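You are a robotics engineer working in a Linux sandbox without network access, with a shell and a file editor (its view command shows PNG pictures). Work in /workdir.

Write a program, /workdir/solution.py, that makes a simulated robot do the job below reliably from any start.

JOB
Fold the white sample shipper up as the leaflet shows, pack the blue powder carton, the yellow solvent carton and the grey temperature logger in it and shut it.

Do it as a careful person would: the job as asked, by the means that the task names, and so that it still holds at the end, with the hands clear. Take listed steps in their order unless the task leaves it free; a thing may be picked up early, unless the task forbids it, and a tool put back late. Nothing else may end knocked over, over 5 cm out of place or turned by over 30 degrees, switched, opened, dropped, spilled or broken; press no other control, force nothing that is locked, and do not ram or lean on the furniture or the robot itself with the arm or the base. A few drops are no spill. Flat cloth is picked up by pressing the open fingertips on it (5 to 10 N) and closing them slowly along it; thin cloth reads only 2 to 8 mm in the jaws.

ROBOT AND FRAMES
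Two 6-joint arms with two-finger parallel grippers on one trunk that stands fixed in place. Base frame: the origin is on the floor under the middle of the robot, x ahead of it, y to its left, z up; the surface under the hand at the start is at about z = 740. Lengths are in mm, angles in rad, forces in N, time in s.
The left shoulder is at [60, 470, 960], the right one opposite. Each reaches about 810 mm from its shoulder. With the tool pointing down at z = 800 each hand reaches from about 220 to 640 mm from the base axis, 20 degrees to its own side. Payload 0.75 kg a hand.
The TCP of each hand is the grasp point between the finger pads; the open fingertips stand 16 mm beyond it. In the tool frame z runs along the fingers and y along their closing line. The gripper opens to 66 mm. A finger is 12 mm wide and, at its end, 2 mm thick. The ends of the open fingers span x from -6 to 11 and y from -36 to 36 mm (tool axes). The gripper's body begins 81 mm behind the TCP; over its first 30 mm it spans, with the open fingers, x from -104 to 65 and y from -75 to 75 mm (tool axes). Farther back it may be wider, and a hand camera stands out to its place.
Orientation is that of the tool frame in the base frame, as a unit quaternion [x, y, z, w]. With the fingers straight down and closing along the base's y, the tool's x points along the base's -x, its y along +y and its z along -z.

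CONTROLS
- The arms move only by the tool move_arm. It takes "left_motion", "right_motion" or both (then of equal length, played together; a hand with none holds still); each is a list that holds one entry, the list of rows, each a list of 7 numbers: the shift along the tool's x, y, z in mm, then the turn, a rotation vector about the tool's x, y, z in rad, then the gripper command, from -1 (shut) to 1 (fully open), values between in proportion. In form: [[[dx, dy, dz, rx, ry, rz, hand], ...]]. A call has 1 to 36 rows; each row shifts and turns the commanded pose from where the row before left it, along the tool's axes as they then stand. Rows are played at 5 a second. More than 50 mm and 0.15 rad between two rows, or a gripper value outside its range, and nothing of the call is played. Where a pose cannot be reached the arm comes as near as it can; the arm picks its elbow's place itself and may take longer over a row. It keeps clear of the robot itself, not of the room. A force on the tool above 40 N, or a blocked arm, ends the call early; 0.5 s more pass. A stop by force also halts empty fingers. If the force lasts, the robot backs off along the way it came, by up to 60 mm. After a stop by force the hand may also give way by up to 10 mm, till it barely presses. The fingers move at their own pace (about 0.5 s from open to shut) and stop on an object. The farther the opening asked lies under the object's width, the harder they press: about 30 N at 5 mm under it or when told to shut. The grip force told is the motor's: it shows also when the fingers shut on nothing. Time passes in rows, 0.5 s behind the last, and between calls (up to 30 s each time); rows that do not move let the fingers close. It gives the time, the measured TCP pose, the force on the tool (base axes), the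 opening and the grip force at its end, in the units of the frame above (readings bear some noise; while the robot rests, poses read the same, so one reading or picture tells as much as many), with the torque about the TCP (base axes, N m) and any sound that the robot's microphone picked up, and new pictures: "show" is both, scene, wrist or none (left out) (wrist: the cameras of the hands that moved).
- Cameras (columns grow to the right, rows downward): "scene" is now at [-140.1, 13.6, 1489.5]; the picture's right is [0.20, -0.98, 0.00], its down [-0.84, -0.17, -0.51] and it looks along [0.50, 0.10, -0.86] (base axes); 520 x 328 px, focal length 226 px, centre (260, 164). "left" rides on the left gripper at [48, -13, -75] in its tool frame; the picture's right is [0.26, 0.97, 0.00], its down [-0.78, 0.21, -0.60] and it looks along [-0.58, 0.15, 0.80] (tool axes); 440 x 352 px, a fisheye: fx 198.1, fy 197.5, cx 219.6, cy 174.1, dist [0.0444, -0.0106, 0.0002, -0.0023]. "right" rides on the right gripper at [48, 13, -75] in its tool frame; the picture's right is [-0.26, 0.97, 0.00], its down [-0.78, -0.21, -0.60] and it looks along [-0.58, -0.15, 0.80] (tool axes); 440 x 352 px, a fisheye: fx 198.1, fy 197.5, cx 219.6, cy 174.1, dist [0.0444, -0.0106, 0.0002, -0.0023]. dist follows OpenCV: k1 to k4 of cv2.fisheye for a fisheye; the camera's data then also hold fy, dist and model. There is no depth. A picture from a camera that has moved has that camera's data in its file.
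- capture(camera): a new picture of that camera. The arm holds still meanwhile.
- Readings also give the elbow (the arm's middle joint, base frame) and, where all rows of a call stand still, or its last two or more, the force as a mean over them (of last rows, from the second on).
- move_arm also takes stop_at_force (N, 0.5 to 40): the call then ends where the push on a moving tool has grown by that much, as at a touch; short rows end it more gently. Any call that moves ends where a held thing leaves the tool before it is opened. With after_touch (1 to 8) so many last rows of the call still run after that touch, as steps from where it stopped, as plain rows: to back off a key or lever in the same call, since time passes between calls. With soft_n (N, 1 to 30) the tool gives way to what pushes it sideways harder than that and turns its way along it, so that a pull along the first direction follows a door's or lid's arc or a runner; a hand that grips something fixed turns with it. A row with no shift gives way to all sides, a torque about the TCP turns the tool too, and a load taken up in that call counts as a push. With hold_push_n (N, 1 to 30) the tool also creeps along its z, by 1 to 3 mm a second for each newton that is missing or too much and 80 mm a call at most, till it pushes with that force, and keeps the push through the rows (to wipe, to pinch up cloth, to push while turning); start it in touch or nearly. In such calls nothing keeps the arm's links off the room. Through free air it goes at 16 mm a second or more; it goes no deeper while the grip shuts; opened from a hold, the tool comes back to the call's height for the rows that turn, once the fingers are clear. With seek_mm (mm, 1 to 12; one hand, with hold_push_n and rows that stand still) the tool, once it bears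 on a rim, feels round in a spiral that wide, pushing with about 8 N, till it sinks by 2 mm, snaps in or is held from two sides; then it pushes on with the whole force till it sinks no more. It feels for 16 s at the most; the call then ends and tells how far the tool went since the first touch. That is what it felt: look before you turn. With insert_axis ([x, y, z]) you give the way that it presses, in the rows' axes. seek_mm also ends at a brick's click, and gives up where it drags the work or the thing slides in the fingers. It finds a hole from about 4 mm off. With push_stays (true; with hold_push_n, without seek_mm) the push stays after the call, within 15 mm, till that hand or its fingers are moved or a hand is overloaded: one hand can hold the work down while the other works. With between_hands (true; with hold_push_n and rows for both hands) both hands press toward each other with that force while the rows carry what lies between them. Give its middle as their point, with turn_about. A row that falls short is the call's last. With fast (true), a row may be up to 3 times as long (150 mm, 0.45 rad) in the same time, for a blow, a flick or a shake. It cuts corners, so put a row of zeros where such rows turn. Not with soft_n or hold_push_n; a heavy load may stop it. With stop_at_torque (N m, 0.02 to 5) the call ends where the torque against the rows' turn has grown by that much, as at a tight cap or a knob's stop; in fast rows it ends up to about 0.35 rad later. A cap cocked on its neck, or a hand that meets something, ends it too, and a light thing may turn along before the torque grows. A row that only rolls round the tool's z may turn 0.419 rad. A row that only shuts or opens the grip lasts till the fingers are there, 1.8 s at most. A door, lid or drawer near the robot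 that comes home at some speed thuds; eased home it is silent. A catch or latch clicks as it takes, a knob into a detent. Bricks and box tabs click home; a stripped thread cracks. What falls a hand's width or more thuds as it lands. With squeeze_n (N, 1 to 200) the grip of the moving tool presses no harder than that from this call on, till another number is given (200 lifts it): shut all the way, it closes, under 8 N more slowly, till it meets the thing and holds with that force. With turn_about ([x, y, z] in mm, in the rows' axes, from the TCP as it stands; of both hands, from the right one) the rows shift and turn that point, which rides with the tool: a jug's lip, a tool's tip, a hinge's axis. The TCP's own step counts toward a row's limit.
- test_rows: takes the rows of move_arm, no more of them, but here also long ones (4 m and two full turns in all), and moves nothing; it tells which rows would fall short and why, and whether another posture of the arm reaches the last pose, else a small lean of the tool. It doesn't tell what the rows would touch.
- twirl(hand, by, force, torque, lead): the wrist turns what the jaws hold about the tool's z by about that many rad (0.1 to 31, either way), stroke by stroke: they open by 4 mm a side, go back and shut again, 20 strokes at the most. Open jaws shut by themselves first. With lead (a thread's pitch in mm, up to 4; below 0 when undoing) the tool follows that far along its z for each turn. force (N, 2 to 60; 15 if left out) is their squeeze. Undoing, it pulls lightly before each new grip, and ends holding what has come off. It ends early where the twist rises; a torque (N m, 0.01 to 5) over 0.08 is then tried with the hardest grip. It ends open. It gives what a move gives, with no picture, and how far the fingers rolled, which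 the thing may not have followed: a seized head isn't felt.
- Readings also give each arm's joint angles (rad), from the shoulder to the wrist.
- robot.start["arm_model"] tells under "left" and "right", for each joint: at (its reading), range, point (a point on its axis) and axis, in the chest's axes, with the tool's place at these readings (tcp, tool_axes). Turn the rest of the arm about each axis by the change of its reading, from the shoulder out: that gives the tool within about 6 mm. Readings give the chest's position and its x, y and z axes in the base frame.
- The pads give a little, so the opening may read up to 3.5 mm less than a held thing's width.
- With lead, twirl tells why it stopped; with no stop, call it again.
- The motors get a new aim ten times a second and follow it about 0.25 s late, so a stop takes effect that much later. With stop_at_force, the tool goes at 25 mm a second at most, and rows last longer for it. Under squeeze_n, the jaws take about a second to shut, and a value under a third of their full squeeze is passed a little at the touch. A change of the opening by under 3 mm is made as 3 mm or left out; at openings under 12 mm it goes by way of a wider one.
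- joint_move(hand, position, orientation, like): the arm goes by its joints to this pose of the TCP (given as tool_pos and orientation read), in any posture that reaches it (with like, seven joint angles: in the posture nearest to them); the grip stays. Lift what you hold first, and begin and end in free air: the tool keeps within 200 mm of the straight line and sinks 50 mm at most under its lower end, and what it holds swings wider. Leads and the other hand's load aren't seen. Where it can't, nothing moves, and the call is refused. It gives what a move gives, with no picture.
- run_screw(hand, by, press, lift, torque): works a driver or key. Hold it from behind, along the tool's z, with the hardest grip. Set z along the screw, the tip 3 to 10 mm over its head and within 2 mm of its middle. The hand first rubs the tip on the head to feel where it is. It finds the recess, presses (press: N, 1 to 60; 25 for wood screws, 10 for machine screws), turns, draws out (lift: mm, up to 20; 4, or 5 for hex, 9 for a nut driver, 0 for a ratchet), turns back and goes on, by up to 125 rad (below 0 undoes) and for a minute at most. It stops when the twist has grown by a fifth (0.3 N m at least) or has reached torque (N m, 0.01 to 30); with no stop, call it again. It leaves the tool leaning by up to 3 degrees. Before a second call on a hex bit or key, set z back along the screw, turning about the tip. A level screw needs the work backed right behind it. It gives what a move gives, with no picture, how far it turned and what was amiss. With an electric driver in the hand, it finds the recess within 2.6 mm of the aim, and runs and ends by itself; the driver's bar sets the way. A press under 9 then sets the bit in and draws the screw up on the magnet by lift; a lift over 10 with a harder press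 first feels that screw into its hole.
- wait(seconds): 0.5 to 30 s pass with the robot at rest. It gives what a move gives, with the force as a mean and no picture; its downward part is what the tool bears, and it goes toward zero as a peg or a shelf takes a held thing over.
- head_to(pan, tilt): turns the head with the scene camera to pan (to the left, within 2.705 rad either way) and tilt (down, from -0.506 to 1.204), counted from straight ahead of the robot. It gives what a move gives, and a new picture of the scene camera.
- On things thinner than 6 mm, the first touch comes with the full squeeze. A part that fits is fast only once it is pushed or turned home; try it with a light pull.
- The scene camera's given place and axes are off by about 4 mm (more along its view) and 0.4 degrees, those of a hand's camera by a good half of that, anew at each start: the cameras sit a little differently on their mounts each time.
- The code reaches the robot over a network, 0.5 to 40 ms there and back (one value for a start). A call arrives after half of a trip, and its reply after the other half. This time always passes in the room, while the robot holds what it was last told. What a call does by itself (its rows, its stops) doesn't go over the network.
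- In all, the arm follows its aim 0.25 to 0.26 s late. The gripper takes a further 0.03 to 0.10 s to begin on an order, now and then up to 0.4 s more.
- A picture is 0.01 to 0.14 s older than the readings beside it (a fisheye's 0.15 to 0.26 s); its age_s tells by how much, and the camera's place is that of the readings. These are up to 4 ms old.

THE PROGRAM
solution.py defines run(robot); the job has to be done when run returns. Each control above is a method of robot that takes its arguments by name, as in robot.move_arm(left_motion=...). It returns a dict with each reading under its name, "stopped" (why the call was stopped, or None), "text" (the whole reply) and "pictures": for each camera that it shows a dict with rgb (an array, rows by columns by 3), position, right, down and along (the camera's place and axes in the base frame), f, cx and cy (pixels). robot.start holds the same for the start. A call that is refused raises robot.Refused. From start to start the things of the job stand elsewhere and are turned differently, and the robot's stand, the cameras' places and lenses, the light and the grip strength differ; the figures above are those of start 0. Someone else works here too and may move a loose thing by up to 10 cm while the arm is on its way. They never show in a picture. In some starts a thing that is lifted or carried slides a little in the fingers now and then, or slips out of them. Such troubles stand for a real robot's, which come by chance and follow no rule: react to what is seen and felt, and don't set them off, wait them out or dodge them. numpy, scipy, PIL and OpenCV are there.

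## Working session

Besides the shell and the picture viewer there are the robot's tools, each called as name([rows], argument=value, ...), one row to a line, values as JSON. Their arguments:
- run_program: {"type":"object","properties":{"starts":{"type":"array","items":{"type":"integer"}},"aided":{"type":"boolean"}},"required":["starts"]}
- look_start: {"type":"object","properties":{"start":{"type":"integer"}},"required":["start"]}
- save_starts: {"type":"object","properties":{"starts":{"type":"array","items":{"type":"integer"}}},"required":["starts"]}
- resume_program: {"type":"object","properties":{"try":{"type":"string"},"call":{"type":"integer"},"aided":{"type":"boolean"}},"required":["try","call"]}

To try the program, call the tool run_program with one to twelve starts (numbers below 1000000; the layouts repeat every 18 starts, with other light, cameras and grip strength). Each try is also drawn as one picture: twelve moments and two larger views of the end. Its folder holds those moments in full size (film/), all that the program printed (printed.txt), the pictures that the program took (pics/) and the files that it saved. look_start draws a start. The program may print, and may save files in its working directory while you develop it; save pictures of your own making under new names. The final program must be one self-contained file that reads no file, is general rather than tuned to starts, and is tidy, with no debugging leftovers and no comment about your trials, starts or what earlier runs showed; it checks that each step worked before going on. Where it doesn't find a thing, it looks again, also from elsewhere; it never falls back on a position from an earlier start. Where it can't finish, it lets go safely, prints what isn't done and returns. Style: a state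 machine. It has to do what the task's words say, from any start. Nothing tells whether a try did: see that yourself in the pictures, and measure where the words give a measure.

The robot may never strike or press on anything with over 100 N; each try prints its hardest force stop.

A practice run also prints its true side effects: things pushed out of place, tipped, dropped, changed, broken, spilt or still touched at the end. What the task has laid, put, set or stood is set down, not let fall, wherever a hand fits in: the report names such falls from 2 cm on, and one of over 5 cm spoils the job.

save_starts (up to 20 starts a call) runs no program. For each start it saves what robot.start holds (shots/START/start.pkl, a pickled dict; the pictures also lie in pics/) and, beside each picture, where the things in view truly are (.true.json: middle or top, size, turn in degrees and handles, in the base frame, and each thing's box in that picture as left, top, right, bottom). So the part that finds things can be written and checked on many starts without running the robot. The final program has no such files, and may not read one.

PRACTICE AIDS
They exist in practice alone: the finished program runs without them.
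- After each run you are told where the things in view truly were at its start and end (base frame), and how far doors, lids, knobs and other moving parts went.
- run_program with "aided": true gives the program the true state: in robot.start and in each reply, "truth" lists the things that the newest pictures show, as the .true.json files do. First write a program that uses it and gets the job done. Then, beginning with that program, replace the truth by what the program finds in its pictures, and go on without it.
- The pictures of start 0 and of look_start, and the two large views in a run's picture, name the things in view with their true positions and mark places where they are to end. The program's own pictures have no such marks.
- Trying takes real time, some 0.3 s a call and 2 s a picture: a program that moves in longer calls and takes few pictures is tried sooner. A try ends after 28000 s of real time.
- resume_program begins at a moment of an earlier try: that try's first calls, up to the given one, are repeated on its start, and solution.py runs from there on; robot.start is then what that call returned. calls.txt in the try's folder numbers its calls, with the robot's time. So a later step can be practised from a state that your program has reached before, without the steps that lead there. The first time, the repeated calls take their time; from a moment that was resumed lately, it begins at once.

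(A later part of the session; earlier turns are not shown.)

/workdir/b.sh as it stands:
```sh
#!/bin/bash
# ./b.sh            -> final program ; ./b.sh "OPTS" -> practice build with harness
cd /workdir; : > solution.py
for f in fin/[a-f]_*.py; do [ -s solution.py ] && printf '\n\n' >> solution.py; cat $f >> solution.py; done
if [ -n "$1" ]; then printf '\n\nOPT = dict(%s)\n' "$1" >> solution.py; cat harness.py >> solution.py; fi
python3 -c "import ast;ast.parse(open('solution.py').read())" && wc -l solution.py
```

```bash
cd /workdir && cat harness.py && cat mc.py && cat dry2.py | head -150
```

```text
# ---- practice harness: snapshots, truth against estimates
import pickle, sys, time, traceback
np.set_printoptions(precision=1, suppress=True, linewidth=250, legacy='1.25')
SHORT={'left side':'LS','right side':'RS','left front ear':'LFE','right front ear':'RFE','left back ear':'LBE','right back ear':'RBE','front wall':'FW','wall top':'WT','inner wall':'IW','back wall':'BW','lid':'LID','flap':'FL','left wing':'LW','right wing':'RW'}
TRUE_NAMES={'lid flap':'flap','left lid wing':'left wing','right lid wing':'right wing'}
ITEM_TRUE={'logger':'grey temperature logger','blue carton':'blue powder carton','yellow carton':'yellow solvent carton'}
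H=dict(calls=0,truth={},off=np.zeros(2),t0=time.time())
_print=print
def print(*a,loud=False):
    with open('log.txt','a') as f: _print(*a,file=f)
    t=' '.join(map(str,a))
    if OPT.get('loud') or any(k in t for k in('Setback','SETBACK','END','Not done','heard')): _print(t[:230])
def where(n=2):
    f=sys._getframe(2);out=[]
    while f:
        if f.f_code.co_name[0] not in '<_' and f.f_code.co_name not in('run','look','step','track','play'): out.append(f.f_code.co_name)
        f=f.f_back
    return '.'.join(out[:n][::-1])
_call=Rig.call
def _c(self,name,**kw):
    w=where(3);shown=name=='move_arm' and any(s in w for s in OPT.get('show',()))
    if shown: kw['show']='both'
    H['calls']+=1;r=_call(self,name,**kw)
    for t in r.get('truth',[]): H['truth'][t['name']]=t
    for c,p in r.get('pictures',{}).items():
        pickle.dump({**p,'rgb':cv2.imencode('.png',p['rgb'])[1]},open(f"c{H['calls']}_{c}.pic",'wb'))
    H.setdefault('ring',[]);H['last_reply']={k:v for k,v in r.items() if k not in('pictures','truth')}
    with open('replies.pkl','ab') as f: pickle.dump((H['calls'],name,w,kw,H['last_reply'],r.get('truth')),f)
    for l in r['text'].splitlines():
        if l.startswith('heard'): print(H['calls'],where(),l)
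    if shown:
        b=H['job'].box.pose;A=true_angles();last=H.setdefault('last',{});ch={SHORT[n]:round(a) for n,a in A.items() if n in SHORT and abs(a-last.get(n,0))>1.5};last.update({n:a for n,a in A.items() if n in SHORT and SHORT[n] in ch})
        t=H['truth'].get('white sample shipper',{})
        print(H['calls'],' >',where(2),*[f"{a.side[0]} {b.inverse()@(self.tool(a)@TIP)} F{(b.R.T@self.reply[a.side+'_contact_force']).round()} w{self.opening(a)}" for a in self.arms if a.side+'_motion' in kw],*[f'{v:.0f}' for v in (*t.get('centre',[]),t.get('yaw',0),t.get('tilt',0))],*[f'{k}{v}' for k,v in ch.items()])
    return r
Rig.call=_c
def true_angles():
    return {TRUE_NAMES.get(n[21:],n[21:]):t['now'] for n,t in H['truth'].items() if 'now' in t and n.startswith('white sample shipper')}
def report(cell,full=False):
    b=cell.box;t=H['truth'].get('white sample shipper')
    if t is None: return f"est {b['x']:.0f} {b['y']:.0f} {b['yaw']:.0f} "+' '.join(f'{SHORT[k]}{b[k]:.0f}' for k in SHORT if abs(b[k])>3)
    A=true_angles();last=H.setdefault('last',{});out=[]
    for k,a in A.items():
        if k in SHORT and (abs(a-last.get(k,0))>2.5 or abs(b[k]-a)>4 or full and abs(a)>3): out.append(f'{SHORT[k]}{a:.0f}({b[k]-a:+.0f})');last[k]=a
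    z='' if t['centre'][2]<743 and not t['tilt'] else f" z{t['centre'][2]:.0f} tilt{t['tilt']}"
    return f"at {t['centre'][0]:.0f} {t['centre'][1]:.0f} {t['yaw']:.0f}{z} err {b['x']-t['centre'][0]:.0f} {b['y']-t['centre'][1]:.0f} {wrap(b['yaw']-t['yaw']):.0f} "+' '.join(out)
_fit=Eyes.fit
def _f(self,body,views,*a,**k):
    n=_fit(self,body,views,*a,**k);H.setdefault('fits',[]).append(f"{n}-{sum(Outline(v,body).agreement(v)[1] for v in views):.0f}");return n
Eyes.fit=_f
_track=Workcell.best_fit
def _t(self,views,*a,**k):
    H['fits']=[]
    try: return _track(self,views,*a,**k)
    finally: print(H['calls'],where(),' '.join(H['fits']),report(self))
Workcell.best_fit=_t
_cal=Workcell.calibrate
def _k(self,n):
    _cal(self,n);print(H['calls'],'cal',H['fits'][-1],report(self),self.left.offsets,self.right.offsets)
Workcell.calibrate=_k
_learn=Eyes.learn_height
def _l(self,side,slopes,miss): print(H['calls'],where(),side,'miss %.1f'%miss);_learn(self,side,slopes,miss)
Eyes.learn_height=_l
def item_err(it):
    t=H['truth'].get(ITEM_TRUE[it.name])
    return f"{it.name[:4]} {it['x']:.0f} {it['y']:.0f} {it['yaw']:.0f}"+(f" (err {it['x']-t['centre'][0]:.0f} {it['y']-t['centre'][1]:.0f} {wrap(it['yaw']-t['yaw'],180):.0f}{' TILT %d'%t['tilt'] if t['tilt'] else ''})" if t else '')
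_items=Workcell.find_items
def _i(self,names):
    m=_items(self,names);print(H['calls'],'items',*[item_err(self.items[n]) for n in names if n not in m],'missing'*bool(m),*m);return m
Workcell.find_items=_i
_match=match_item
def match_item(view,item,reach,*a):
    s=_match(view,item,reach,*a)
    if where(1) not in('find_item',) and view.camera!='scene': print(H['calls'],'match %.2f'%s,item_err(item))
    return s
_play=Rig.play
def _p(self,*paths,**k):
    global ROWS_PER_CALL
    ROWS_PER_CALL=OPT.get('split',36) if any(s in where(3) for s in OPT.get('show',())) else 36
    return _play(self,*paths,**k)
Rig.play=_p
class _Pk(pickle.Pickler):
    def persistent_id(s,o):
        if o is H['robot']: return 'robot'
        if isinstance(o,type) and globals().get(o.__name__) is o: return o.__name__
class _Un(pickle.Unpickler):
    def persistent_load(s,k): return H['robot'] if k=='robot' else globals()[k]
class Halt(Exception): pass
def _state(name):
    f=getattr(Job,name)
    def step(self):
        self.rig.reply={k:v for k,v in self.rig.reply.items() if k!='pictures'}
        _Pk(open(f"snap{H['calls']}.pkl",'wb')).dump((self,{k:H[k] for k in('calls','truth')}))
        print(f"== {H['calls']} {self.state.name} t={self.rig.reply['time_s']:.0f} real={time.time()-H['t0']:.0f}")
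        if self.state.name in OPT.get('stop',''): raise Halt
        try: return f(self)
        except Setback as e:
            print(H['calls'],'SETBACK',[(x.name,x.lineno) for x in traceback.extract_tb(e.__traceback__)[1:] if x.name[0]!='_'][:4]);H['sb']=H.get('sb',0)+1
            if H['sb']>OPT.get('setbacks',4): print(e);raise Halt
            raise
    setattr(Job,name,step)
for _n in 'survey calibrate_arms clear place sides front_ears back_ears front_wall lock lid tucks pack shut check'.split(): _state(_n)
def run(robot):
    H['robot']=robot
    if OPT.get('resume'):
        job,h=_Un(open('/workdir/runs/'+OPT['resume']+'.pkl','rb')).load();H.update(h)
    else: job=Job(robot)
    H['job']=job
    if OPT.get('pre'): exec(OPT['pre'])
    try: job.run()
    except Halt: print('halted')
    print('END',f"t={job.rig.reply['time_s']:.0f} real={time.time()-H['t0']:.0f}",report(job,True))
def drops(*parts):
    old=Rig.play;parts=list(parts)
    def play(self,*paths,**kw):
        if sys._getframe(1).f_code.co_name=='run' and len(paths[0].steps)>12 and all(s[1]==0 for s in paths[0].steps) and parts:
            k=parts.pop(0);p=paths[0]
            if k is not None:
                n=int(np.argmin([abs(p.arm.pose_at(s[0]).p[1]-k) for s in p.steps]));q=p.steps[n][0]
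                p.steps=p.steps[:n+1]+[(q,0,NO_FORCE,0)]*2+[(q,46,NO_FORCE,0)]*4;old(self,p,show='both')
                print('dropped',[(t['name'][:6],t['centre'],t['yaw'],t['tilt']) for n,t in H['truth'].items() if n in ITEM_TRUE.values()]);raise Setback('dropped')
        return old(self,*paths,**kw)
    Rig.play=play
"""Monte Carlo of dry runs: worst margins per step.  mc.py [runs]"""
import os,sys
os.environ['ONLY']='NOTHING'
exec(open('dry2.py').read().replace("if __name__=='__main__'","if 0"))
W={}
for seed in range(1,1+int(sys.argv[1]) if len(sys.argv)>1 else 13):
    main((590,700,640)[seed%3],seed,quiet=True)
    for k,m in M.items():
        for a,v in m.items():
            if a!='rows': W.setdefault(k,{})[a]=min(W.get(k,{}).get(a,999),v)
for k,m in W.items():
    low={a:round(v) for a,v in m.items() if v<{'hands':28}.get(a,17 if 'reach' in a else 10)}
    if low: print(k,low)
print('failures',len(FAILS))
"""dry run of fin/ against a fake robot: reach and clearance margins per step.  usage: dry2.py [x of P1] [seed for offsets]"""
import re,sys,inspect,pickle,glob
import os
SUBS=eval(os.environ.get('SUBS','[]'))
for f in sorted(glob.glob('fin/[a-f]_*.py')):
    src=open(f).read()
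    for a_,b_ in SUBS: src=src.replace(a_,b_)
    exec(compile(src,f,'exec'))
np.set_printoptions(precision=1,suppress=True,linewidth=200,legacy='1.25')
class Fake:
    Refused=KeyError
    start=pickle.load(open('shots/2/start.pkl','rb'))
M={};FAILS=[]
def caller():
    names=[];f=sys._getframe(2)
    while f: names.append(f.f_code.co_name);f=f.f_back
    names=[n for n in names if n not in('play2','worst','trial')]
    names=[n for n in names if n not in('<genexpr>','<module>','look','<lambda>','main')]
    return '.'.join(names[::-1][:3])
def play(self,*paths,show='none',**o):
    n=max(len(p.steps) for p in paths);key=caller();m=M.setdefault(key,dict(rows=0));m['rows']+=n
    def put(k,v): m[k]=min(m.get(k,999),v)
    B=J.box.points();B=B[B[:,2]>747]
    for steps in zip(*(p.pause(n-len(p.steps)).steps for p in paths)):
        for p,(q,w,f,l) in zip(paths,steps):
            a=p.arm;a.q,a.width,a.force=q,w,f;s=a.side[0];put(s+'reach',10+606-np.linalg.norm(chain(a.side,q)[2][3]-shoulder(a.side)))
            for j in (1,4,5): put(f'{s}q{j+1}',min(q[j]-JOINT_LOW[j],JOINT_HIGH[j]-q[j])*(2 if j!=1 else 4)+10)
            T=a.pose_at(q);faces,own=hand_shape(2*round(w/2));P=T@own
            put(s+'plate',np.maximum(P[:,0]-PLATE_EDGE,P[:,2]-PLATE_TOP).min());put(s+'low',P[own[:,2]<-50,2].min()-TABLE)
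            L=T.inverse()@B
            put(s+'box',min((L@E[:,:3].T+E[:,3]).max(1).min(initial=99) for E in faces[2:]))
            if f[2]<-15 and 'shut' not in key and 'rim' not in key: put(s+'fing',10+min((L@E[:,:3].T+E[:,3]).max(1).min(initial=99) for E in faces[:2]))
            if J.items and 'pack' not in key: put(s+'item',min(((T.inverse()@np.vstack([i.points() for i in J.items.values()]))@E[:,:3].T+E[:,3]).max(1).min() for E in faces))
        a,b=self.arms;T=a.pose_at(a.q);L=T.inverse()@b.points()
        put('hands',min((L@E[:,:3].T+E[:,3]).max(1).min() for E in hand_shape(2*round(a.width/2))[0]))
    return dict(pictures={})
def play2(self,*p,**k): self.clicks+='press_rim' in caller() or 'seat' in caller();return play(self,*p,**k)
Rig.play=play2
Rig.wait=lambda s,t:None
Rig.tool=lambda s,a:a.pose_at(a.q)
def opening(s,a):
    return {'check':2,'gripped':31,'tip':46,'turn_over':46}.get(sys._getframe(1).f_code.co_name,8.5)
Rig.opening=opening
def track(s,views,guesses=({},),slack=4):
    g=list(guesses);k=list(g[0])
    if k: s.box.expect(g[2] if g[0][k[0]]==0 and 'side' in k[0] else g[0],1)
    if 'ears' not in caller() and 'fold' in caller() and 'back wall' in s.box.state: s.box.state['back wall']=42
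    if NOISE and not s.holding_tray and caller().endswith('stroke'):
        for k,d in (('x',5),('y',5),('yaw',3)): s.box.state[k]+=rng.uniform(-d,d)
Workcell.track=track
Workcell.look=lambda s,*p:(s.rig.play(*(q.pause(3) for q in p)),collections.defaultdict(int))[1]
Workcell.find_box=Workcell.feel=lambda *a:None;Workcell.find_items=lambda *a:[]
Workcell.overview=lambda *a:None
Workcell.calibrate=lambda s,n:None
match_item=lambda *a:1
Workcell.inspect=lambda *a:None
def main(back=590,seed=0,first='slide',quiet=False):
    global J,NOISE,rng
    NOISE=seed>0;rng=np.random.default_rng(seed);M.clear()
    J=Job(Fake());J.rig.clicks=0
    for a in J.rig.arms: a.offsets=rng.normal(size=6)*NOISE;a.q=a.solve(a.rest)
    J.table=type('T',(),dict(back=back,wall=cuboid([back],range(20,500,10),range(740,1000,20)),margin=lambda s,p:99))()
    J.box.expect(dict(x=431,y=225,yaw=100),1)
    for k,n in enumerate(SLOTS): J.items[n]=make_item(n);J.items[n].state.update(x=310+80*k,y=-244)
    try:
        for f in (J.place,J.sides,J.front_ears,J.back_ears,J.front_wall,J.front_wall,J.lock,J.lid,J.tucks,J.tucks,J.tucks,J.pack,J.pack,J.pack,J.shut): f()
    except Setback as e:
        import traceback;FAILS.append(1);print('FAILED',back,seed,e,[(f.name,f.lineno) for f in traceback.extract_tb(e.__traceback__)[1:6]])
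    for k,m in M.items():
        low={a:round(v) for a,v in m.items() if a!='rows' and v<(45 if a=='hands' else 25)-13*quiet}
        if low and re.search(os.environ.get('ONLY',''),k): print(k,m['rows'],low)
    if not quiet: print('rows',sum(m['rows'] for m in M.values()))
if __name__=='__main__': main(*map(int,sys.argv[1:3]),quiet=len(sys.argv)>3)
```

```bash
cd /workdir && ./b.sh && time python3 mc.py 6 && ./b.sh "setbacks=6"
```

```text
2051 solution.py
front_wall.seat {'rfing': 7}
lid.fold {'lbox': 9}
shut.tuck_in {'lbox': -11}
shut.lift_off {'lbox': -10}
failures 0
2177 solution.py
real	0m27.635s
user	0m27.692s
sys	0m0.064s
```

run_program(starts=[124,125,126,127,137,142,143,144,145,155], aided=true)

```text
start 124: the program ran to its end; ended at 858 s after 256 calls; force stops 0; side effects: none; picture: runs/068_start124/film.png
truly, at the start (base frame, mm): white sample shipper middle [462.0, 234.0, 741.0], turned -13.0 degrees; blue powder carton middle [467.0, -94.0, 755.0], turned -137.0 degrees; white sample shipper inside top [462.0, 236.0, 743.0], turned -13.0 degrees; yellow solvent carton middle [532.0, 30.0, 755.0], turned 5.0 degrees; grey temperature logger middle [465.0, -191.0, 749.0], turned 162.0 degrees; white sample shipper back wall middle [480.0, 313.0, 741.0], turned to -0.0 degrees (shut 90.0, open 0.0); white sample shipper left back ear middle [375.0, 337.0, 741.0], turned to 0.0 degrees (shut 90.0, open 0.0); white sample shipper lid middle [497.0, 386.0, 741.0], turned to -0.0 degrees (shut 90.0, open 0.0); white sample shipper left lid wing middle [403.0, 411.0, 741.0], turned to 0.0 degrees (shut 90.0, open 0.0); white sample shipper left side middle [356.0, 259.0, 741.0], turned to 0.0 degrees (shut 90.0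, open 0.0); white sample shipper lid flap middle [514.0, 456.0, 741.0], turned to 0.0 degrees (shut 90.0, open 0.0); white sample shipper right back ear middle [585.0, 288.0, 741.0], turned to 0.0 degrees (shut 90.0, open 0.0); white sample shipper right lid wing middle [593.0, 367.0, 741.0], turned to 0.0 degrees (shut 90.0, open 0.0); white sample shipper front wall middle [443.0, 156.0, 741.0], turned to -0.0 degrees (shut 90.0, open 0.0); white sample shipper right side middle [567.0, 210.0, 741.0], turned to 0.0 degrees (shut 90.0, open 0.0); white sample shipper left front ear middle [338.0, 178.0, 741.0], turned to -0.0 degrees (shut 90.0, open 0.0)
truly, at the end (base frame, mm): white sample shipper inside top [385.0, -34.0, 743.0], turned -1.0 degrees; white sample shipper wall top middle [384.0, -92.0, 785.0], turned to 90.6 degrees (shut 90.0, open 0.0); white sample shipper front wall middle [384.0, -95.0, 763.0], turned to 89.3 degrees (shut 90.0, open 0.0); white sample shipper inner wall middle [384.0, -88.0, 763.0], turned to 88.4 degrees (shut 90.0, open 0.0)
truly, parts that move: white sample shipper back wall turns from 90 (shut) to 0 (open) degrees: -0 at the start, -4.4 to 90.6 on the way, 87.2 at the end; white sample shipper left back ear turns from 90 (shut) to 0 (open) degrees: 0 at the start, -46.5 to 150.6 on the way, 89.3 at the end; white sample shipper lid turns from 90 (shut) to 0 (open) degrees: -0 at the start, -0.3 to 94.8 on the way, 94.8 at the end; white sample shipper left lid wing turns from 90 (shut) to 0 (open) degrees: 0 at the start, 0 to 150.2 on the way, 87.7 at the end; white sample shipper left side turns from 90 (shut) to 0 (open) degrees: 0 at the start, 0 to 151 on the way, 89.8 at the end; white sample shipper lid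 flap turns from 90 (shut) to 0 (open) degrees: 0 at the start, -16.6 to 109.6 on the way, 84.7 at the end; white sample shipper right back ear turns from 90 (shut) to 0 (open) degrees: 0 at the start, -40.7 to 151 on the way, 89.4 at the end; white sample shipper right lid wing turns from 90 (shut) to 0 (open) degrees: 0 at the start, 0 to 149.9 on the way, 87.6 at the end
184 lock.press_rim heard: click, click
END t=858 real=743 at 385 -36 -1 err -6 5 1 LW88(-2) LBE89(-1) LS90(+3) LID95(-3) FL85(-26) BW87(+2) LFE90(-7) RW88(+1) IW88(+8) FW89(-2) WT91(-8) RBE89(-1) RS90(+2) RFE90(-2)

start 125: the program ran to its end; ended at 815 s after 243 calls; force stops 0; side effects: none; picture: runs/068_start125/film.png
truly, at the start (base frame, mm): white sample shipper middle [320.0, 231.0, 741.0], turned -84.0 degrees; blue powder carton middle [241.0, -142.0, 755.0], turned 34.0 degrees; white sample shipper inside top [322.0, 231.0, 743.0], turned -84.0 degrees; yellow solvent carton middle [456.0, -21.0, 755.0], turned 104.0 degrees; grey temperature logger middle [318.0, 14.0, 749.0], turned -83.0 degrees; white sample shipper left back ear middle [388.0, 347.0, 741.0], turned to 0.0 degrees (shut 90.0, open 0.0); white sample shipper left lid wing middle [468.0, 345.0, 741.0], turned to 0.0 degrees (shut 90.0, open 0.0); white sample shipper left side middle [308.0, 338.0, 741.0], turned to 0.0 degrees (shut 90.0, open 0.0); white sample shipper back wall middle [400.0, 240.0, 741.0], turned to -0.0 degrees (shut 90.0, open 0.0); white sample shipper lid middle [475.0, 248.0, 741.0], turned to -0.0 degrees (shut 90.0, open 0.0); white sample shipper left front ear middle [226.0, 329.0, 741.0], turned to -0.0 degrees (shut 90.0, open 0.0); white sample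 shipper lid flap middle [546.0, 255.0, 741.0], turned to 0.0 degrees (shut 90.0, open 0.0); white sample shipper front wall middle [240.0, 222.0, 741.0], turned to -0.0 degrees (shut 90.0, open 0.0); white sample shipper wall top middle [215.0, 220.0, 741.0], turned to -0.0 degrees (shut 90.0, open 0.0); white sample shipper right back ear middle [411.0, 132.0, 741.0], turned to 0.0 degrees (shut 90.0, open 0.0); white sample shipper right lid wing middle [488.0, 151.0, 741.0], turned to 0.0 degrees (shut 90.0, open 0.0)
truly, at the end (base frame, mm): white sample shipper inside top [379.0, -37.0, 743.0], turned -1.0 degrees; white sample shipper wall top middle [378.0, -94.0, 785.0], turned to 87.5 degrees (shut 90.0, open 0.0); white sample shipper front wall middle [378.0, -98.0, 763.0], turned to 89.3 degrees (shut 90.0, open 0.0); white sample shipper inner wall middle [378.0, -91.0, 764.0], turned to 91.6 degrees (shut 90.0, open 0.0)
truly, parts that move: white sample shipper left back ear turns from 90 (shut) to 0 (open) degrees: 0 at the start, -27.9 to 150.2 on the way, 90.2 at the end; white sample shipper left lid wing turns from 90 (shut) to 0 (open) degrees: 0 at the start, 0 to 151.1 on the way, 88.5 at the end; white sample shipper left side turns from 90 (shut) to 0 (open) degrees: 0 at the start, 0 to 146.3 on the way, 89.6 at the end; white sample shipper back wall turns from 90 (shut) to 0 (open) degrees: -0 at the start, -2.4 to 90.6 on the way, 87.8 at the end; white sample shipper lid turns from 90 (shut) to 0 (open) degrees: -0 at the start, -0.3 to 94.7 on the way, 94.7 at the end; white sample shipper left front ear turns from 90 (shut) to 0 (open) degrees: -0 at the start, -27.9 to 150.1 on the way, 89.5 at the end; white sample shipper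 lid flap turns from 90 (shut) to 0 (open) degrees: 0 at the start, -15.1 to 112.6 on the way, 84.9 at the end; white sample shipper front wall turns from 90 (shut) to 0 (open) degrees: -0 at the start, -3.2 to 90.1 on the way, 89.3 at the end
14 SETBACK [('clear', 1646), ('approach', 1518)]
Setback while moving the items out of the way: the blue carton is not where it was.
169 front_wall.seat heard: click, click
END t=815 real=678 at 379 -38 -1 err 2 -0 0 LS90(+4) LFE90(-6) LBE90(-2) LW88(+1) FW89(+1) BW88(-3) WT88(-5) IW92(+5) LID95(-3) RFE90(-7) RS90(+1) FL85(-24) RW88(+1) RBE89(-2)

start 126: the program ran to its end; ended at 231 s after 89 calls; force stops 0; side effects: none; picture: runs/068_start126/film.png
truly, at the start (base frame, mm): white sample shipper middle [362.0, 279.0, 741.0], turned 6.0 degrees; blue powder carton middle [318.0, -79.0, 755.0], turned 115.0 degrees; white sample shipper inside top [362.0, 281.0, 743.0], turned 6.0 degrees; yellow solvent carton middle [312.0, 22.0, 755.0], turned 53.0 degrees; grey temperature logger middle [233.0, -63.0, 749.0], turned 54.0 degrees; white sample shipper lid middle [347.0, 434.0, 741.0], turned to -0.0 degrees (shut 90.0, open 0.0); white sample shipper back wall middle [354.0, 359.0, 741.0], turned to -0.0 degrees (shut 90.0, open 0.0); white sample shipper right lid wing middle [444.0, 446.0, 741.0], turned to 0.0 degrees (shut 90.0, open 0.0); white sample shipper lid flap middle [340.0, 505.0, 741.0], turned to 0.0 degrees (shut 90.0, open 0.0); white sample shipper right back ear middle [462.0, 369.0, 741.0], turned to 0.0 degrees (shut 90.0, open 0.0); white sample shipper left lid wing middle [249.0, 428.0, 741.0], turned to 0.0 degrees (shut 90.0, open 0.0); white sample shipper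 left back ear middle [247.0, 348.0, 741.0], turned to 0.0 degrees (shut 90.0, open 0.0); white sample shipper right side middle [470.0, 289.0, 741.0], turned to 0.0 degrees (shut 90.0, open 0.0); white sample shipper left side middle [254.0, 268.0, 741.0], turned to 0.0 degrees (shut 90.0, open 0.0); white sample shipper front wall middle [370.0, 198.0, 741.0], turned to -0.0 degrees (shut 90.0, open 0.0); white sample shipper right front ear middle [478.0, 207.0, 741.0], turned to -0.0 degrees (shut 90.0, open 0.0)
truly, at the end (base frame, mm): white sample shipper middle [362.0, 279.0, 741.0], turned 6.0 degrees; blue powder carton middle [315.0, -252.0, 755.0], turned 179.0 degrees; white sample shipper inside top [362.0, 281.0, 743.0], turned 6.0 degrees; yellow solvent carton middle [312.0, 22.0, 755.0], turned 53.0 degrees; grey temperature logger middle [233.0, -63.0, 749.0], turned 54.0 degrees; white sample shipper left front ear middle [263.0, 186.0, 741.0], turned to -0.0 degrees (shut 90.0, open 0.0); white sample shipper inner wall middle [375.0, 149.0, 741.0], turned to 0.0 degrees (shut 90.0, open 0.0); white sample shipper wall top middle [372.0, 174.0, 741.0], turned to -0.0 degrees (shut 90.0, open 0.0); white sample shipper left lid wing middle [249.0, 428.0, 741.0], turned to 0.0 degrees (shut 90.0, open 0.0); white sample shipper lid middle [347.0, 434.0, 741.0], turned to -0.0 degrees (shut 90.0, open 0.0); white sample shipper lid flap middle [340.0, 505.0, 741.0], turned to 0.0 degrees (shut 90.0, open 0.0); white sample shipper front wall middle [370.0, 198.0, 741.0], turned to -0.0 degrees (shut 90.0, open 0.0); white sample shipper back wall middle [354.0, 359.0, 741.0], turned to -0.0 degrees (shut 90.0, open 0.0); white sample shipper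 left back ear middle [247.0, 348.0, 741.0], turned to 0.0 degrees (shut 90.0, open 0.0); white sample shipper right lid wing middle [444.0, 446.0, 741.0], turned to 0.0 degrees (shut 90.0, open 0.0); white sample shipper left side middle [254.0, 268.0, 741.0], turned to 0.0 degrees (shut 90.0, open 0.0)
truly, parts that move: white sample shipper lid turns from 90 (shut) to 0 (open) degrees: -0 at the start, -0 to -0 on the way, -0 at the end; white sample shipper back wall turns from 90 (shut) to 0 (open) degrees: -0 at the start, -0 to -0 on the way, -0 at the end; white sample shipper right lid wing turns from 90 (shut) to 0 (open) degrees: 0 at the start, 0 to 0 on the way, 0 at the end; white sample shipper lid flap turns from 90 (shut) to 0 (open) degrees: 0 at the start, 0 to 0 on the way, 0 at the end; white sample shipper right back ear turns from 90 (shut) to 0 (open) degrees: 0 at the start, 0 to 0 on the way, 0 at the end; white sample shipper left lid wing turns from 90 (shut) to 0 (open) degrees: 0 at the start, 0 to 0 on the way, 0 at the end; white sample shipper left back ear turns from 90 (shut) to 0 (open) degrees: 0 at the start, 0 to 0 on the way, 0 at the end; white sample shipper right side turns from 90 (shut) to 0 (open) degrees: 0 at the start, 0 to 0 on the way, 0 at the end
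21 SETBACK [('clear', 1651), ('run', 1526), ('play', 990)]
Setback while moving the items out of the way: a move ended early: right hand out of reach, approached as far as the arm can: row 6 (row 6: the arm would meet the robot's body; short by 11.0 mm and 0.0 rad).
31 SETBACK [('clear', 1651), ('run', 1526), ('play', 990)]
Setback while moving the items out of the way: a move ended early: right hand out of reach, approached as far as the arm can: row 6 (row 6: the arm would meet the robot's body; short by 5.0 mm and 0.0 rad).
44 SETBACK [('clear', 1651), ('run', 1526), ('play', 990)]
Setback while moving the items out of the way: a move ended early: left hand out of reach, approached as far as the arm can: row 4 (row 4: the arm would meet the robot's body; short by 4.0 mm and 0.0 rad).
57 SETBACK [('clear', 1651), ('run', 1526), ('play', 990)]
Setback while moving the items out of the way: a move ended early: left hand out of reach, approached as far as the arm can: row 4 (row 4: the arm would meet the robot's body; short by 3.0 mm and 0.0 rad).
66 SETBACK [('clear', 1651), ('run', 1526), ('play', 990)]
Setback while moving the items out of the way: a move ended early: right hand out of reach, approached as far as the arm can: row 6 (row 6: the arm would meet the robot's body; short by 8.0 mm and 0.0 rad).
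Setback while moving the items out of the way: a move ended early: stopped (right hand): the arm was blocked (hand on the robot's body); the commanded pose is now the measured one.
80 SETBACK [('clear', 1651), ('run', 1526), ('play', 990)]
Setback while moving the items out of the way: a move ended early: right hand out of reach, approached as far as the arm can: row 6 (row 6: the arm would meet the robot's body; short by 6.0 mm and 0.0 rad).
89 SETBACK [('clear', 1651), ('run', 1526), ('play', 990)]
END t=231 real=161 at 362 279 6 err -6 7 0

start 127: the program ran to its end; ended at 900 s after 280 calls; force stops 0; side effects: none; picture: runs/068_start127/film.png
truly, at the start (base frame, mm): white sample shipper middle [424.0, 244.0, 741.0], turned 60.0 degrees; blue powder carton middle [278.0, -93.0, 755.0], turned 45.0 degrees; white sample shipper inside top [422.0, 244.0, 743.0], turned 60.0 degrees; yellow solvent carton middle [319.0, 62.0, 755.0], turned 129.0 degrees; grey temperature logger middle [497.0, -55.0, 749.0], turned 10.0 degrees; white sample shipper right side middle [478.0, 337.0, 741.0], turned to 0.0 degrees (shut 90.0, open 0.0); white sample shipper right back ear middle [409.0, 377.0, 741.0], turned to 0.0 degrees (shut 90.0, open 0.0); white sample shipper back wall middle [354.0, 284.0, 741.0], turned to -0.0 degrees (shut 90.0, open 0.0); white sample shipper right front ear middle [550.0, 295.0, 741.0], turned to -0.0 degrees (shut 90.0, open 0.0); white sample shipper right lid wing middle [335.0, 408.0, 741.0], turned to 0.0 degrees (shut 90.0, open 0.0); shipper leaflet middle [678.0, 379.0, 873.0], turned -80.0 degrees; white sample shipper front wall middle [493.0, 203.0, 741.0], turned to -0.0 degrees (shut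 90.0, open 0.0); white sample shipper lid middle [289.0, 322.0, 741.0], turned to -0.0 degrees (shut 90.0, open 0.0); white sample shipper wall top middle [515.0, 190.0, 741.0], turned to -0.0 degrees (shut 90.0, open 0.0); white sample shipper inner wall middle [536.0, 178.0, 741.0], turned to 0.0 degrees (shut 90.0, open 0.0); white sample shipper left side middle [369.0, 150.0, 741.0], turned to 0.0 degrees (shut 90.0, open 0.0)
truly, at the end (base frame, mm): white sample shipper inside top [380.0, -26.0, 743.0], turned 0.0 degrees; shipper leaflet middle [678.0, 379.0, 873.0], turned -80.0 degrees; white sample shipper wall top middle [380.0, -84.0, 785.0], turned to 89.7 degrees (shut 90.0, open 0.0); white sample shipper front wall middle [380.0, -87.0, 763.0], turned to 89.3 degrees (shut 90.0, open 0.0); white sample shipper inner wall middle [380.0, -80.0, 763.0], turned to 89.3 degrees (shut 90.0, open 0.0); white sample shipper lid flap middle [380.0, -75.0, 766.0], turned to 85.8 degrees (shut 90.0, open 0.0)
truly, parts that move: white sample shipper right side turns from 90 (shut) to 0 (open) degrees: 0 at the start, 0 to 147.3 on the way, 90 at the end; white sample shipper right back ear turns from 90 (shut) to 0 (open) degrees: 0 at the start, -31.1 to 151.5 on the way, 89.3 at the end; white sample shipper back wall turns from 90 (shut) to 0 (open) degrees: -0 at the start, -2.3 to 90.6 on the way, 87.1 at the end; white sample shipper right front ear turns from 90 (shut) to 0 (open) degrees: -0 at the start, -31.2 to 151.2 on the way, 89.6 at the end; white sample shipper right lid wing turns from 90 (shut) to 0 (open) degrees: 0 at the start, 0 to 151.1 on the way, 87.9 at the end; white sample shipper front wall turns from 90 (shut) to 0 (open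) degrees: -0 at the start, -4 to 90.5 on the way, 89.3 at the end; white sample shipper lid turns from 90 (shut) to 0 (open) degrees: -0 at the start, -0.4 to 93.6 on the way, 93.6 at the end; white sample shipper wall top turns from 90 (shut) to 0 (open) degrees: -0 at the start, -0.7 to 97.4 on the way, 89.7 at the end
208 lock.press_rim heard: click, click
END t=900 real=761 at 380 -28 0 err 0 -3 -1 RW88(+1) FL86(-26) LID94(+1) RBE89(-1) BW87(-1) LW88(+0) RS90(+3) LBE89(-1) LS90(+3) LFE90(-7) RFE90(-3) FW89(-1) WT90(-8) IW89(+6)

start 137: the program ran to its end; ended at 753 s after 226 calls; force stops 0; side effects: none; picture: runs/068_start137/film.png
truly, at the start (base frame, mm): white sample shipper middle [456.0, 329.0, 741.0], turned -158.0 degrees; blue powder carton middle [469.0, -49.0, 755.0], turned -103.0 degrees; white sample shipper inside top [457.0, 327.0, 743.0], turned -158.0 degrees; yellow solvent carton middle [369.0, 71.0, 755.0], turned 96.0 degrees; grey temperature logger middle [268.0, -38.0, 749.0], turned 99.0 degrees; white sample shipper right front ear middle [325.0, 365.0, 741.0], turned to -0.0 degrees (shut 90.0, open 0.0); white sample shipper front wall middle [426.0, 404.0, 741.0], turned to -0.0 degrees (shut 90.0, open 0.0); white sample shipper wall top middle [416.0, 427.0, 741.0], turned to -0.0 degrees (shut 90.0, open 0.0); white sample shipper right lid wing middle [426.0, 145.0, 741.0], turned to 0.0 degrees (shut 90.0, open 0.0); white sample shipper inner wall middle [407.0, 449.0, 741.0], turned to 0.0 degrees (shut 90.0, open 0.0); white sample shipper right side middle [356.0, 288.0, 741.0], turned to 0.0 degrees (shut 90.0, open 0.0); white sample shipper right back ear middle [387.0, 214.0,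 741.0], turned to 0.0 degrees (shut 90.0, open 0.0); white sample shipper back wall middle [487.0, 254.0, 741.0], turned to -0.0 degrees (shut 90.0, open 0.0); white sample shipper left front ear middle [525.0, 446.0, 741.0], turned to -0.0 degrees (shut 90.0, open 0.0); white sample shipper left side middle [556.0, 370.0, 741.0], turned to 0.0 degrees (shut 90.0, open 0.0); white sample shipper lid flap middle [542.0, 118.0, 741.0], turned to 0.0 degrees (shut 90.0, open 0.0)
truly, at the end (base frame, mm): white sample shipper inside top [372.0, -32.0, 743.0], turned -1.0 degrees; white sample shipper wall top middle [371.0, -90.0, 785.0], turned to 89.1 degrees (shut 90.0, open 0.0); white sample shipper front wall middle [371.0, -93.0, 763.0], turned to 89.3 degrees (shut 90.0, open 0.0); white sample shipper inner wall middle [371.0, -86.0, 763.0], turned to 90.0 degrees (shut 90.0, open 0.0); white sample shipper lid flap middle [371.0, -81.0, 766.0], turned to 85.9 degrees (shut 90.0, open 0.0)
truly, parts that move: white sample shipper right front ear turns from 90 (shut) to 0 (open) degrees: -0 at the start, -27.9 to 150.4 on the way, 89.6 at the end; white sample shipper front wall turns from 90 (shut) to 0 (open) degrees: -0 at the start, -0.9 to 90.3 on the way, 89.3 at the end; white sample shipper wall top turns from 90 (shut) to 0 (open) degrees: -0 at the start, -0.6 to 97.7 on the way, 89.1 at the end; white sample shipper right lid wing turns from 90 (shut) to 0 (open) degrees: 0 at the start, -0.3 to 150.2 on the way, 88.3 at the end; white sample shipper inner wall turns from 90 (shut) to 0 (open) degrees: 0 at the start, 0 to 110.8 on the way, 90 at the end; white sample shipper right side turns from 90 (shut) to 0 (open) degrees: 0 at the start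, 0 to 146.2 on the way, 89.3 at the end; white sample shipper right back ear turns from 90 (shut) to 0 (open) degrees: 0 at the start, -27.9 to 151.2 on the way, 89.3 at the end; white sample shipper back wall turns from 90 (shut) to 0 (open) degrees: -0 at the start, -3.6 to 90.6 on the way, 87.1 at the end
152 front_wall.seat heard: click, click
END t=753 real=670 at 372 -34 -1 err 4 -1 -0 RFE90(-6) IW90(+6) WT89(-7) FW89(+0) RW88(+2) RS89(+3) RBE89(-1) LFE90(-8) FL86(-27) LID94(+1) BW87(-1) LS89(+3) LBE89(-1) LW87(-1)

start 142: the program ran to its end; ended at 893 s after 274 calls; force stops 0; side effects: none; picture: runs/068_start142/film.png
truly, at the start (base frame, mm): white sample shipper middle [462.0, 234.0, 741.0], turned -13.0 degrees; blue powder carton middle [467.0, -94.0, 755.0], turned -137.0 degrees; white sample shipper inside top [462.0, 236.0, 743.0], turned -13.0 degrees; yellow solvent carton middle [532.0, 30.0, 755.0], turned 5.0 degrees; grey temperature logger middle [465.0, -191.0, 749.0], turned 162.0 degrees; white sample shipper back wall middle [480.0, 313.0, 741.0], turned to -0.0 degrees (shut 90.0, open 0.0); white sample shipper left back ear middle [375.0, 337.0, 741.0], turned to 0.0 degrees (shut 90.0, open 0.0); white sample shipper lid middle [497.0, 386.0, 741.0], turned to -0.0 degrees (shut 90.0, open 0.0); white sample shipper left lid wing middle [403.0, 411.0, 741.0], turned to 0.0 degrees (shut 90.0, open 0.0); white sample shipper left side middle [356.0, 259.0, 741.0], turned to 0.0 degrees (shut 90.0, open 0.0); white sample shipper lid flap middle [514.0, 456.0, 741.0], turned to 0.0 degrees (shut 90.0, open 0.0); white sample shipper right back ear middle [585.0, 288.0, 741.0], turned to 0.0 degrees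 (shut 90.0, open 0.0); white sample shipper right lid wing middle [593.0, 367.0, 741.0], turned to 0.0 degrees (shut 90.0, open 0.0); white sample shipper front wall middle [443.0, 156.0, 741.0], turned to -0.0 degrees (shut 90.0, open 0.0); white sample shipper right side middle [567.0, 210.0, 741.0], turned to 0.0 degrees (shut 90.0, open 0.0); white sample shipper left front ear middle [338.0, 178.0, 741.0], turned to -0.0 degrees (shut 90.0, open 0.0)
truly, at the end (base frame, mm): white sample shipper inside top [388.0, -34.0, 743.0], turned -1.0 degrees; white sample shipper wall top middle [387.0, -92.0, 784.0], turned to 90.7 degrees (shut 90.0, open 0.0); white sample shipper front wall middle [387.0, -95.0, 763.0], turned to 89.3 degrees (shut 90.0, open 0.0); white sample shipper inner wall middle [387.0, -88.0, 763.0], turned to 88.3 degrees (shut 90.0, open 0.0); white sample shipper lid flap middle [387.0, -84.0, 764.0], turned to 84.9 degrees (shut 90.0, open 0.0)
truly, parts that move: white sample shipper back wall turns from 90 (shut) to 0 (open) degrees: -0 at the start, -4.4 to 90.6 on the way, 87.2 at the end; white sample shipper left back ear turns from 90 (shut) to 0 (open) degrees: 0 at the start, -35.9 to 150 on the way, 89.4 at the end; white sample shipper lid turns from 90 (shut) to 0 (open) degrees: -0 at the start, -0.3 to 94.6 on the way, 94.6 at the end; white sample shipper left lid wing turns from 90 (shut) to 0 (open) degrees: 0 at the start, 0 to 149.4 on the way, 87.8 at the end; white sample shipper left side turns from 90 (shut) to 0 (open) degrees: 0 at the start, 0 to 148.4 on the way, 90.1 at the end; white sample shipper lid flap turns from 90 (shut) to 0 (open) degrees: 0 at the start, -13.3 to 107.6 on the way, 84.9 at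 the end; white sample shipper right back ear turns from 90 (shut) to 0 (open) degrees: 0 at the start, -30.8 to 150.1 on the way, 89.3 at the end; white sample shipper right lid wing turns from 90 (shut) to 0 (open) degrees: 0 at the start, 0 to 149.6 on the way, 87.8 at the end
202 lock.press_rim heard: click, click
END t=893 real=750 at 388 -36 -1 err -6 4 1 LW88(-0) LBE89(-2) LS90(+3) LID95(-1) FL85(-26) BW87(+1) LFE90(-8) RW88(+1) IW88(+8) FW89(-1) WT91(-8) RBE89(-2) RS90(+2) RFE90(-4)

start 143: the program ran to its end; ended at 790 s after 234 calls; force stops 0; side effects: none; picture: runs/068_start143/film.png
truly, at the start (base frame, mm): white sample shipper middle [320.0, 231.0, 741.0], turned -84.0 degrees; blue powder carton middle [241.0, -142.0, 755.0], turned 34.0 degrees; white sample shipper inside top [322.0, 231.0, 743.0], turned -84.0 degrees; yellow solvent carton middle [456.0, -21.0, 755.0], turned 104.0 degrees; grey temperature logger middle [318.0, 14.0, 749.0], turned -83.0 degrees; white sample shipper left lid wing middle [468.0, 345.0, 741.0], turned to 0.0 degrees (shut 90.0, open 0.0); white sample shipper left back ear middle [388.0, 347.0, 741.0], turned to 0.0 degrees (shut 90.0, open 0.0); white sample shipper lid middle [475.0, 248.0, 741.0], turned to -0.0 degrees (shut 90.0, open 0.0); white sample shipper back wall middle [400.0, 239.0, 741.0], turned to -0.0 degrees (shut 90.0, open 0.0); white sample shipper left side middle [308.0, 338.0, 741.0], turned to 0.0 degrees (shut 90.0, open 0.0); white sample shipper lid flap middle [546.0, 255.0, 741.0], turned to 0.0 degrees (shut 90.0, open 0.0); white sample shipper right lid wing middle [488.0, 151.0, 741.0], turned to 0.0 degrees (shut 90.0, open 0.0); white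 sample shipper right back ear middle [411.0, 132.0, 741.0], turned to 0.0 degrees (shut 90.0, open 0.0); white sample shipper right side middle [332.0, 123.0, 741.0], turned to 0.0 degrees (shut 90.0, open 0.0); white sample shipper left front ear middle [226.0, 329.0, 741.0], turned to -0.0 degrees (shut 90.0, open 0.0); white sample shipper front wall middle [240.0, 222.0, 741.0], turned to -0.0 degrees (shut 90.0, open 0.0)
truly, at the end (base frame, mm): white sample shipper inside top [378.0, -34.0, 743.0], turned -1.0 degrees; white sample shipper wall top middle [377.0, -92.0, 785.0], turned to 90.5 degrees (shut 90.0, open 0.0); white sample shipper front wall middle [377.0, -95.0, 763.0], turned to 89.3 degrees (shut 90.0, open 0.0); white sample shipper inner wall middle [377.0, -88.0, 763.0], turned to 88.5 degrees (shut 90.0, open 0.0)
truly, parts that move: white sample shipper left lid wing turns from 90 (shut) to 0 (open) degrees: 0 at the start, 0 to 150.8 on the way, 87.9 at the end; white sample shipper left back ear turns from 90 (shut) to 0 (open) degrees: 0 at the start, -38.4 to 149.3 on the way, 89.3 at the end; white sample shipper lid turns from 90 (shut) to 0 (open) degrees: -0 at the start, -0.8 to 95.2 on the way, 95.2 at the end; white sample shipper back wall turns from 90 (shut) to 0 (open) degrees: -0 at the start, -2.3 to 90.6 on the way, 87.2 at the end; white sample shipper left side turns from 90 (shut) to 0 (open) degrees: 0 at the start, 0 to 148.9 on the way, 89.6 at the end; white sample shipper lid flap turns from 90 (shut) to 0 (open) degrees: 0 at the start, -16.5 to 113.6 on the way, 84.3 at the end; white sample shipper right lid wing turns from 90 (shut) to 0 (open) degrees: 0 at the start, 0 to 151.2 on the way, 88 at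 the end; white sample shipper right back ear turns from 90 (shut) to 0 (open) degrees: 0 at the start, -43.8 to 150.9 on the way, 89.3 at the end
160 front_wall.seat heard: click, click
END t=790 real=668 at 378 -36 -1 err 2 2 -0 LS90(+4) LFE90(-5) LBE89(-1) LW88(-1) FW89(-1) RS90(+2) BW87(-1) WT90(-8) RFE90(-0) RBE89(-1) IW88(+7) LID95(-5) FL84(-23) RW88(+1)

start 144: the program ran to its end; ended at 826 s after 257 calls; force stops 0; side effects: none; picture: runs/068_start144/film.png
truly, at the start (base frame, mm): white sample shipper middle [362.0, 279.0, 741.0], turned 6.0 degrees; blue powder carton middle [318.0, -79.0, 755.0], turned 115.0 degrees; white sample shipper inside top [362.0, 281.0, 743.0], turned 6.0 degrees; yellow solvent carton middle [312.0, 22.0, 755.0], turned 53.0 degrees; grey temperature logger middle [233.0, -63.0, 749.0], turned 54.0 degrees; white sample shipper right back ear middle [462.0, 369.0, 741.0], turned to 0.0 degrees (shut 90.0, open 0.0); white sample shipper right lid wing middle [444.0, 446.0, 741.0], turned to 0.0 degrees (shut 90.0, open 0.0); white sample shipper back wall middle [354.0, 359.0, 741.0], turned to -0.0 degrees (shut 90.0, open 0.0); white sample shipper lid middle [347.0, 434.0, 741.0], turned to -0.0 degrees (shut 90.0, open 0.0); white sample shipper right side middle [470.0, 289.0, 741.0], turned to 0.0 degrees (shut 90.0, open 0.0); white sample shipper lid flap middle [340.0, 505.0, 741.0], turned to 0.0 degrees (shut 90.0, open 0.0); white sample shipper left lid wing middle [249.0, 428.0, 741.0], turned to 0.0 degrees (shut 90.0, open 0.0); white sample shipper right front ear middle [478.0, 207.0, 741.0], turned to -0.0 degrees (shut 90.0, open 0.0); white sample shipper inner wall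 middle [375.0, 149.0, 741.0], turned to 0.0 degrees (shut 90.0, open 0.0); white sample shipper left back ear middle [247.0, 348.0, 741.0], turned to 0.0 degrees (shut 90.0, open 0.0); shipper leaflet middle [725.0, 333.0, 873.0], turned -87.0 degrees
truly, at the end (base frame, mm): white sample shipper inside top [385.0, -40.0, 743.0], turned -1.0 degrees; white sample shipper wall top middle [384.0, -98.0, 785.0], turned to 86.4 degrees (shut 90.0, open 0.0); white sample shipper front wall middle [384.0, -101.0, 763.0], turned to 89.3 degrees (shut 90.0, open 0.0); white sample shipper inner wall middle [384.0, -94.0, 764.0], turned to 92.7 degrees (shut 90.0, open 0.0); white sample shipper lid flap middle [384.0, -89.0, 768.0], turned to 86.5 degrees (shut 90.0, open 0.0)
truly, parts that move: white sample shipper right back ear turns from 90 (shut) to 0 (open) degrees: 0 at the start, -24.3 to 150.7 on the way, 89.3 at the end; white sample shipper right lid wing turns from 90 (shut) to 0 (open) degrees: 0 at the start, 0 to 151.1 on the way, 87.6 at the end; white sample shipper back wall turns from 90 (shut) to 0 (open) degrees: -0 at the start, -3.5 to 90.6 on the way, 87 at the end; white sample shipper lid turns from 90 (shut) to 0 (open) degrees: -0 at the start, -0.2 to 92.9 on the way, 92.9 at the end; white sample shipper right side turns from 90 (shut) to 0 (open) degrees: 0 at the start, 0 to 144.8 on the way, 89.3 at the end; white sample shipper lid flap turns from 90 (shut) to 0 (open) degrees: 0 at the start, -14.7 to 101.7 on the way, 86.5 at the end; white sample shipper left lid wing turns from 90 (shut) to 0 (open) degrees: 0 at the start, 0 to 150.1 on the way, 87.7 at the end; white sample shipper right front ear turns from 90 (shut) to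 0 (open) degrees: -0 at the start, -24.3 to 149.6 on the way, 89.6 at the end
183 front_wall.seat heard: click, click
END t=826 real=705 at 385 -41 -1 err -2 5 1 LW88(+0) LID93(+1) FL86(-28) BW87(-4) LBE89(-3) RW88(+1) LS89(+4) RBE89(-0) IW93(+2) RS89(+1) WT86(-6) FW89(+1) LFE90(-5) RFE90(-1)

start 145: the program ran to its end; ended at 874 s after 273 calls; force stops 0; side effects: none; picture: runs/068_start145/film.png
truly, at the start (base frame, mm): white sample shipper middle [424.0, 244.0, 741.0], turned 60.0 degrees; blue powder carton middle [278.0, -93.0, 755.0], turned 45.0 degrees; white sample shipper inside top [422.0, 244.0, 743.0], turned 60.0 degrees; yellow solvent carton middle [319.0, 62.0, 755.0], turned 129.0 degrees; grey temperature logger middle [497.0, -55.0, 749.0], turned 10.0 degrees; white sample shipper back wall middle [354.0, 284.0, 741.0], turned to -0.0 degrees (shut 90.0, open 0.0); white sample shipper lid middle [289.0, 322.0, 741.0], turned to -0.0 degrees (shut 90.0, open 0.0); white sample shipper right lid wing middle [335.0, 408.0, 741.0], turned to 0.0 degrees (shut 90.0, open 0.0); white sample shipper right back ear middle [409.0, 377.0, 741.0], turned to 0.0 degrees (shut 90.0, open 0.0); white sample shipper left lid wing middle [237.0, 239.0, 741.0], turned to 0.0 degrees (shut 90.0, open 0.0); white sample shipper left back ear middle [300.0, 191.0, 741.0], turned to 0.0 degrees (shut 90.0, open 0.0); white sample shipper lid flap middle [227.0, 358.0, 741.0], turned to 0.0 degrees (shut 90.0, open 0.0); white sample shipper right side middle [478.0, 337.0, 741.0], turned to 0.0 degrees (shut 90.0, open 0.0); white sample shipper left side middle [369.0, 150.0, 741.0], turned to 0.0 degrees (shut 90.0, open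 0.0); white sample shipper front wall middle [493.0, 203.0, 741.0], turned to -0.0 degrees (shut 90.0, open 0.0); white sample shipper wall top middle [515.0, 190.0, 741.0], turned to -0.0 degrees (shut 90.0, open 0.0)
truly, at the end (base frame, mm): white sample shipper inside top [384.0, -26.0, 743.0], turned 0.0 degrees; white sample shipper wall top middle [384.0, -84.0, 785.0], turned to 90.6 degrees (shut 90.0, open 0.0); shipper leaflet middle [678.0, 379.0, 873.0], turned -80.0 degrees; white sample shipper front wall middle [384.0, -87.0, 763.0], turned to 89.3 degrees (shut 90.0, open 0.0); white sample shipper inner wall middle [384.0, -80.0, 763.0], turned to 88.5 degrees (shut 90.0, open 0.0); white sample shipper lid flap middle [384.0, -75.0, 764.0], turned to 85.1 degrees (shut 90.0, open 0.0)
truly, parts that move: white sample shipper back wall turns from 90 (shut) to 0 (open) degrees: -0 at the start, -3 to 90.6 on the way, 87.2 at the end; white sample shipper lid turns from 90 (shut) to 0 (open) degrees: -0 at the start, -0.5 to 94.4 on the way, 94.4 at the end; white sample shipper right lid wing turns from 90 (shut) to 0 (open) degrees: 0 at the start, 0 to 150.7 on the way, 87.9 at the end; white sample shipper right back ear turns from 90 (shut) to 0 (open) degrees: 0 at the start, -37.4 to 151.5 on the way, 89.3 at the end; white sample shipper left lid wing turns from 90 (shut) to 0 (open) degrees: 0 at the start, 0 to 150.6 on the way, 88 at the end; white sample shipper left back ear turns from 90 (shut) to 0 (open) degrees: 0 at the start, -49.6 to 150.2 on the way, 89.3 at the end; white sample shipper lid flap turns from 90 (shut) to 0 (open) degrees: 0 at the start, -17 to 103.3 on the way, 85.1 at the end; white sample shipper right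 side turns from 90 (shut) to 0 (open) degrees: 0 at the start, 0 to 148.7 on the way, 89.4 at the end
191 front_wall.seat heard: click, click
231 SETBACK [('pack', 1935), ('put_in', 1913), ('approach', 1518)]
Setback while packing the items: the blue carton is not where it was.
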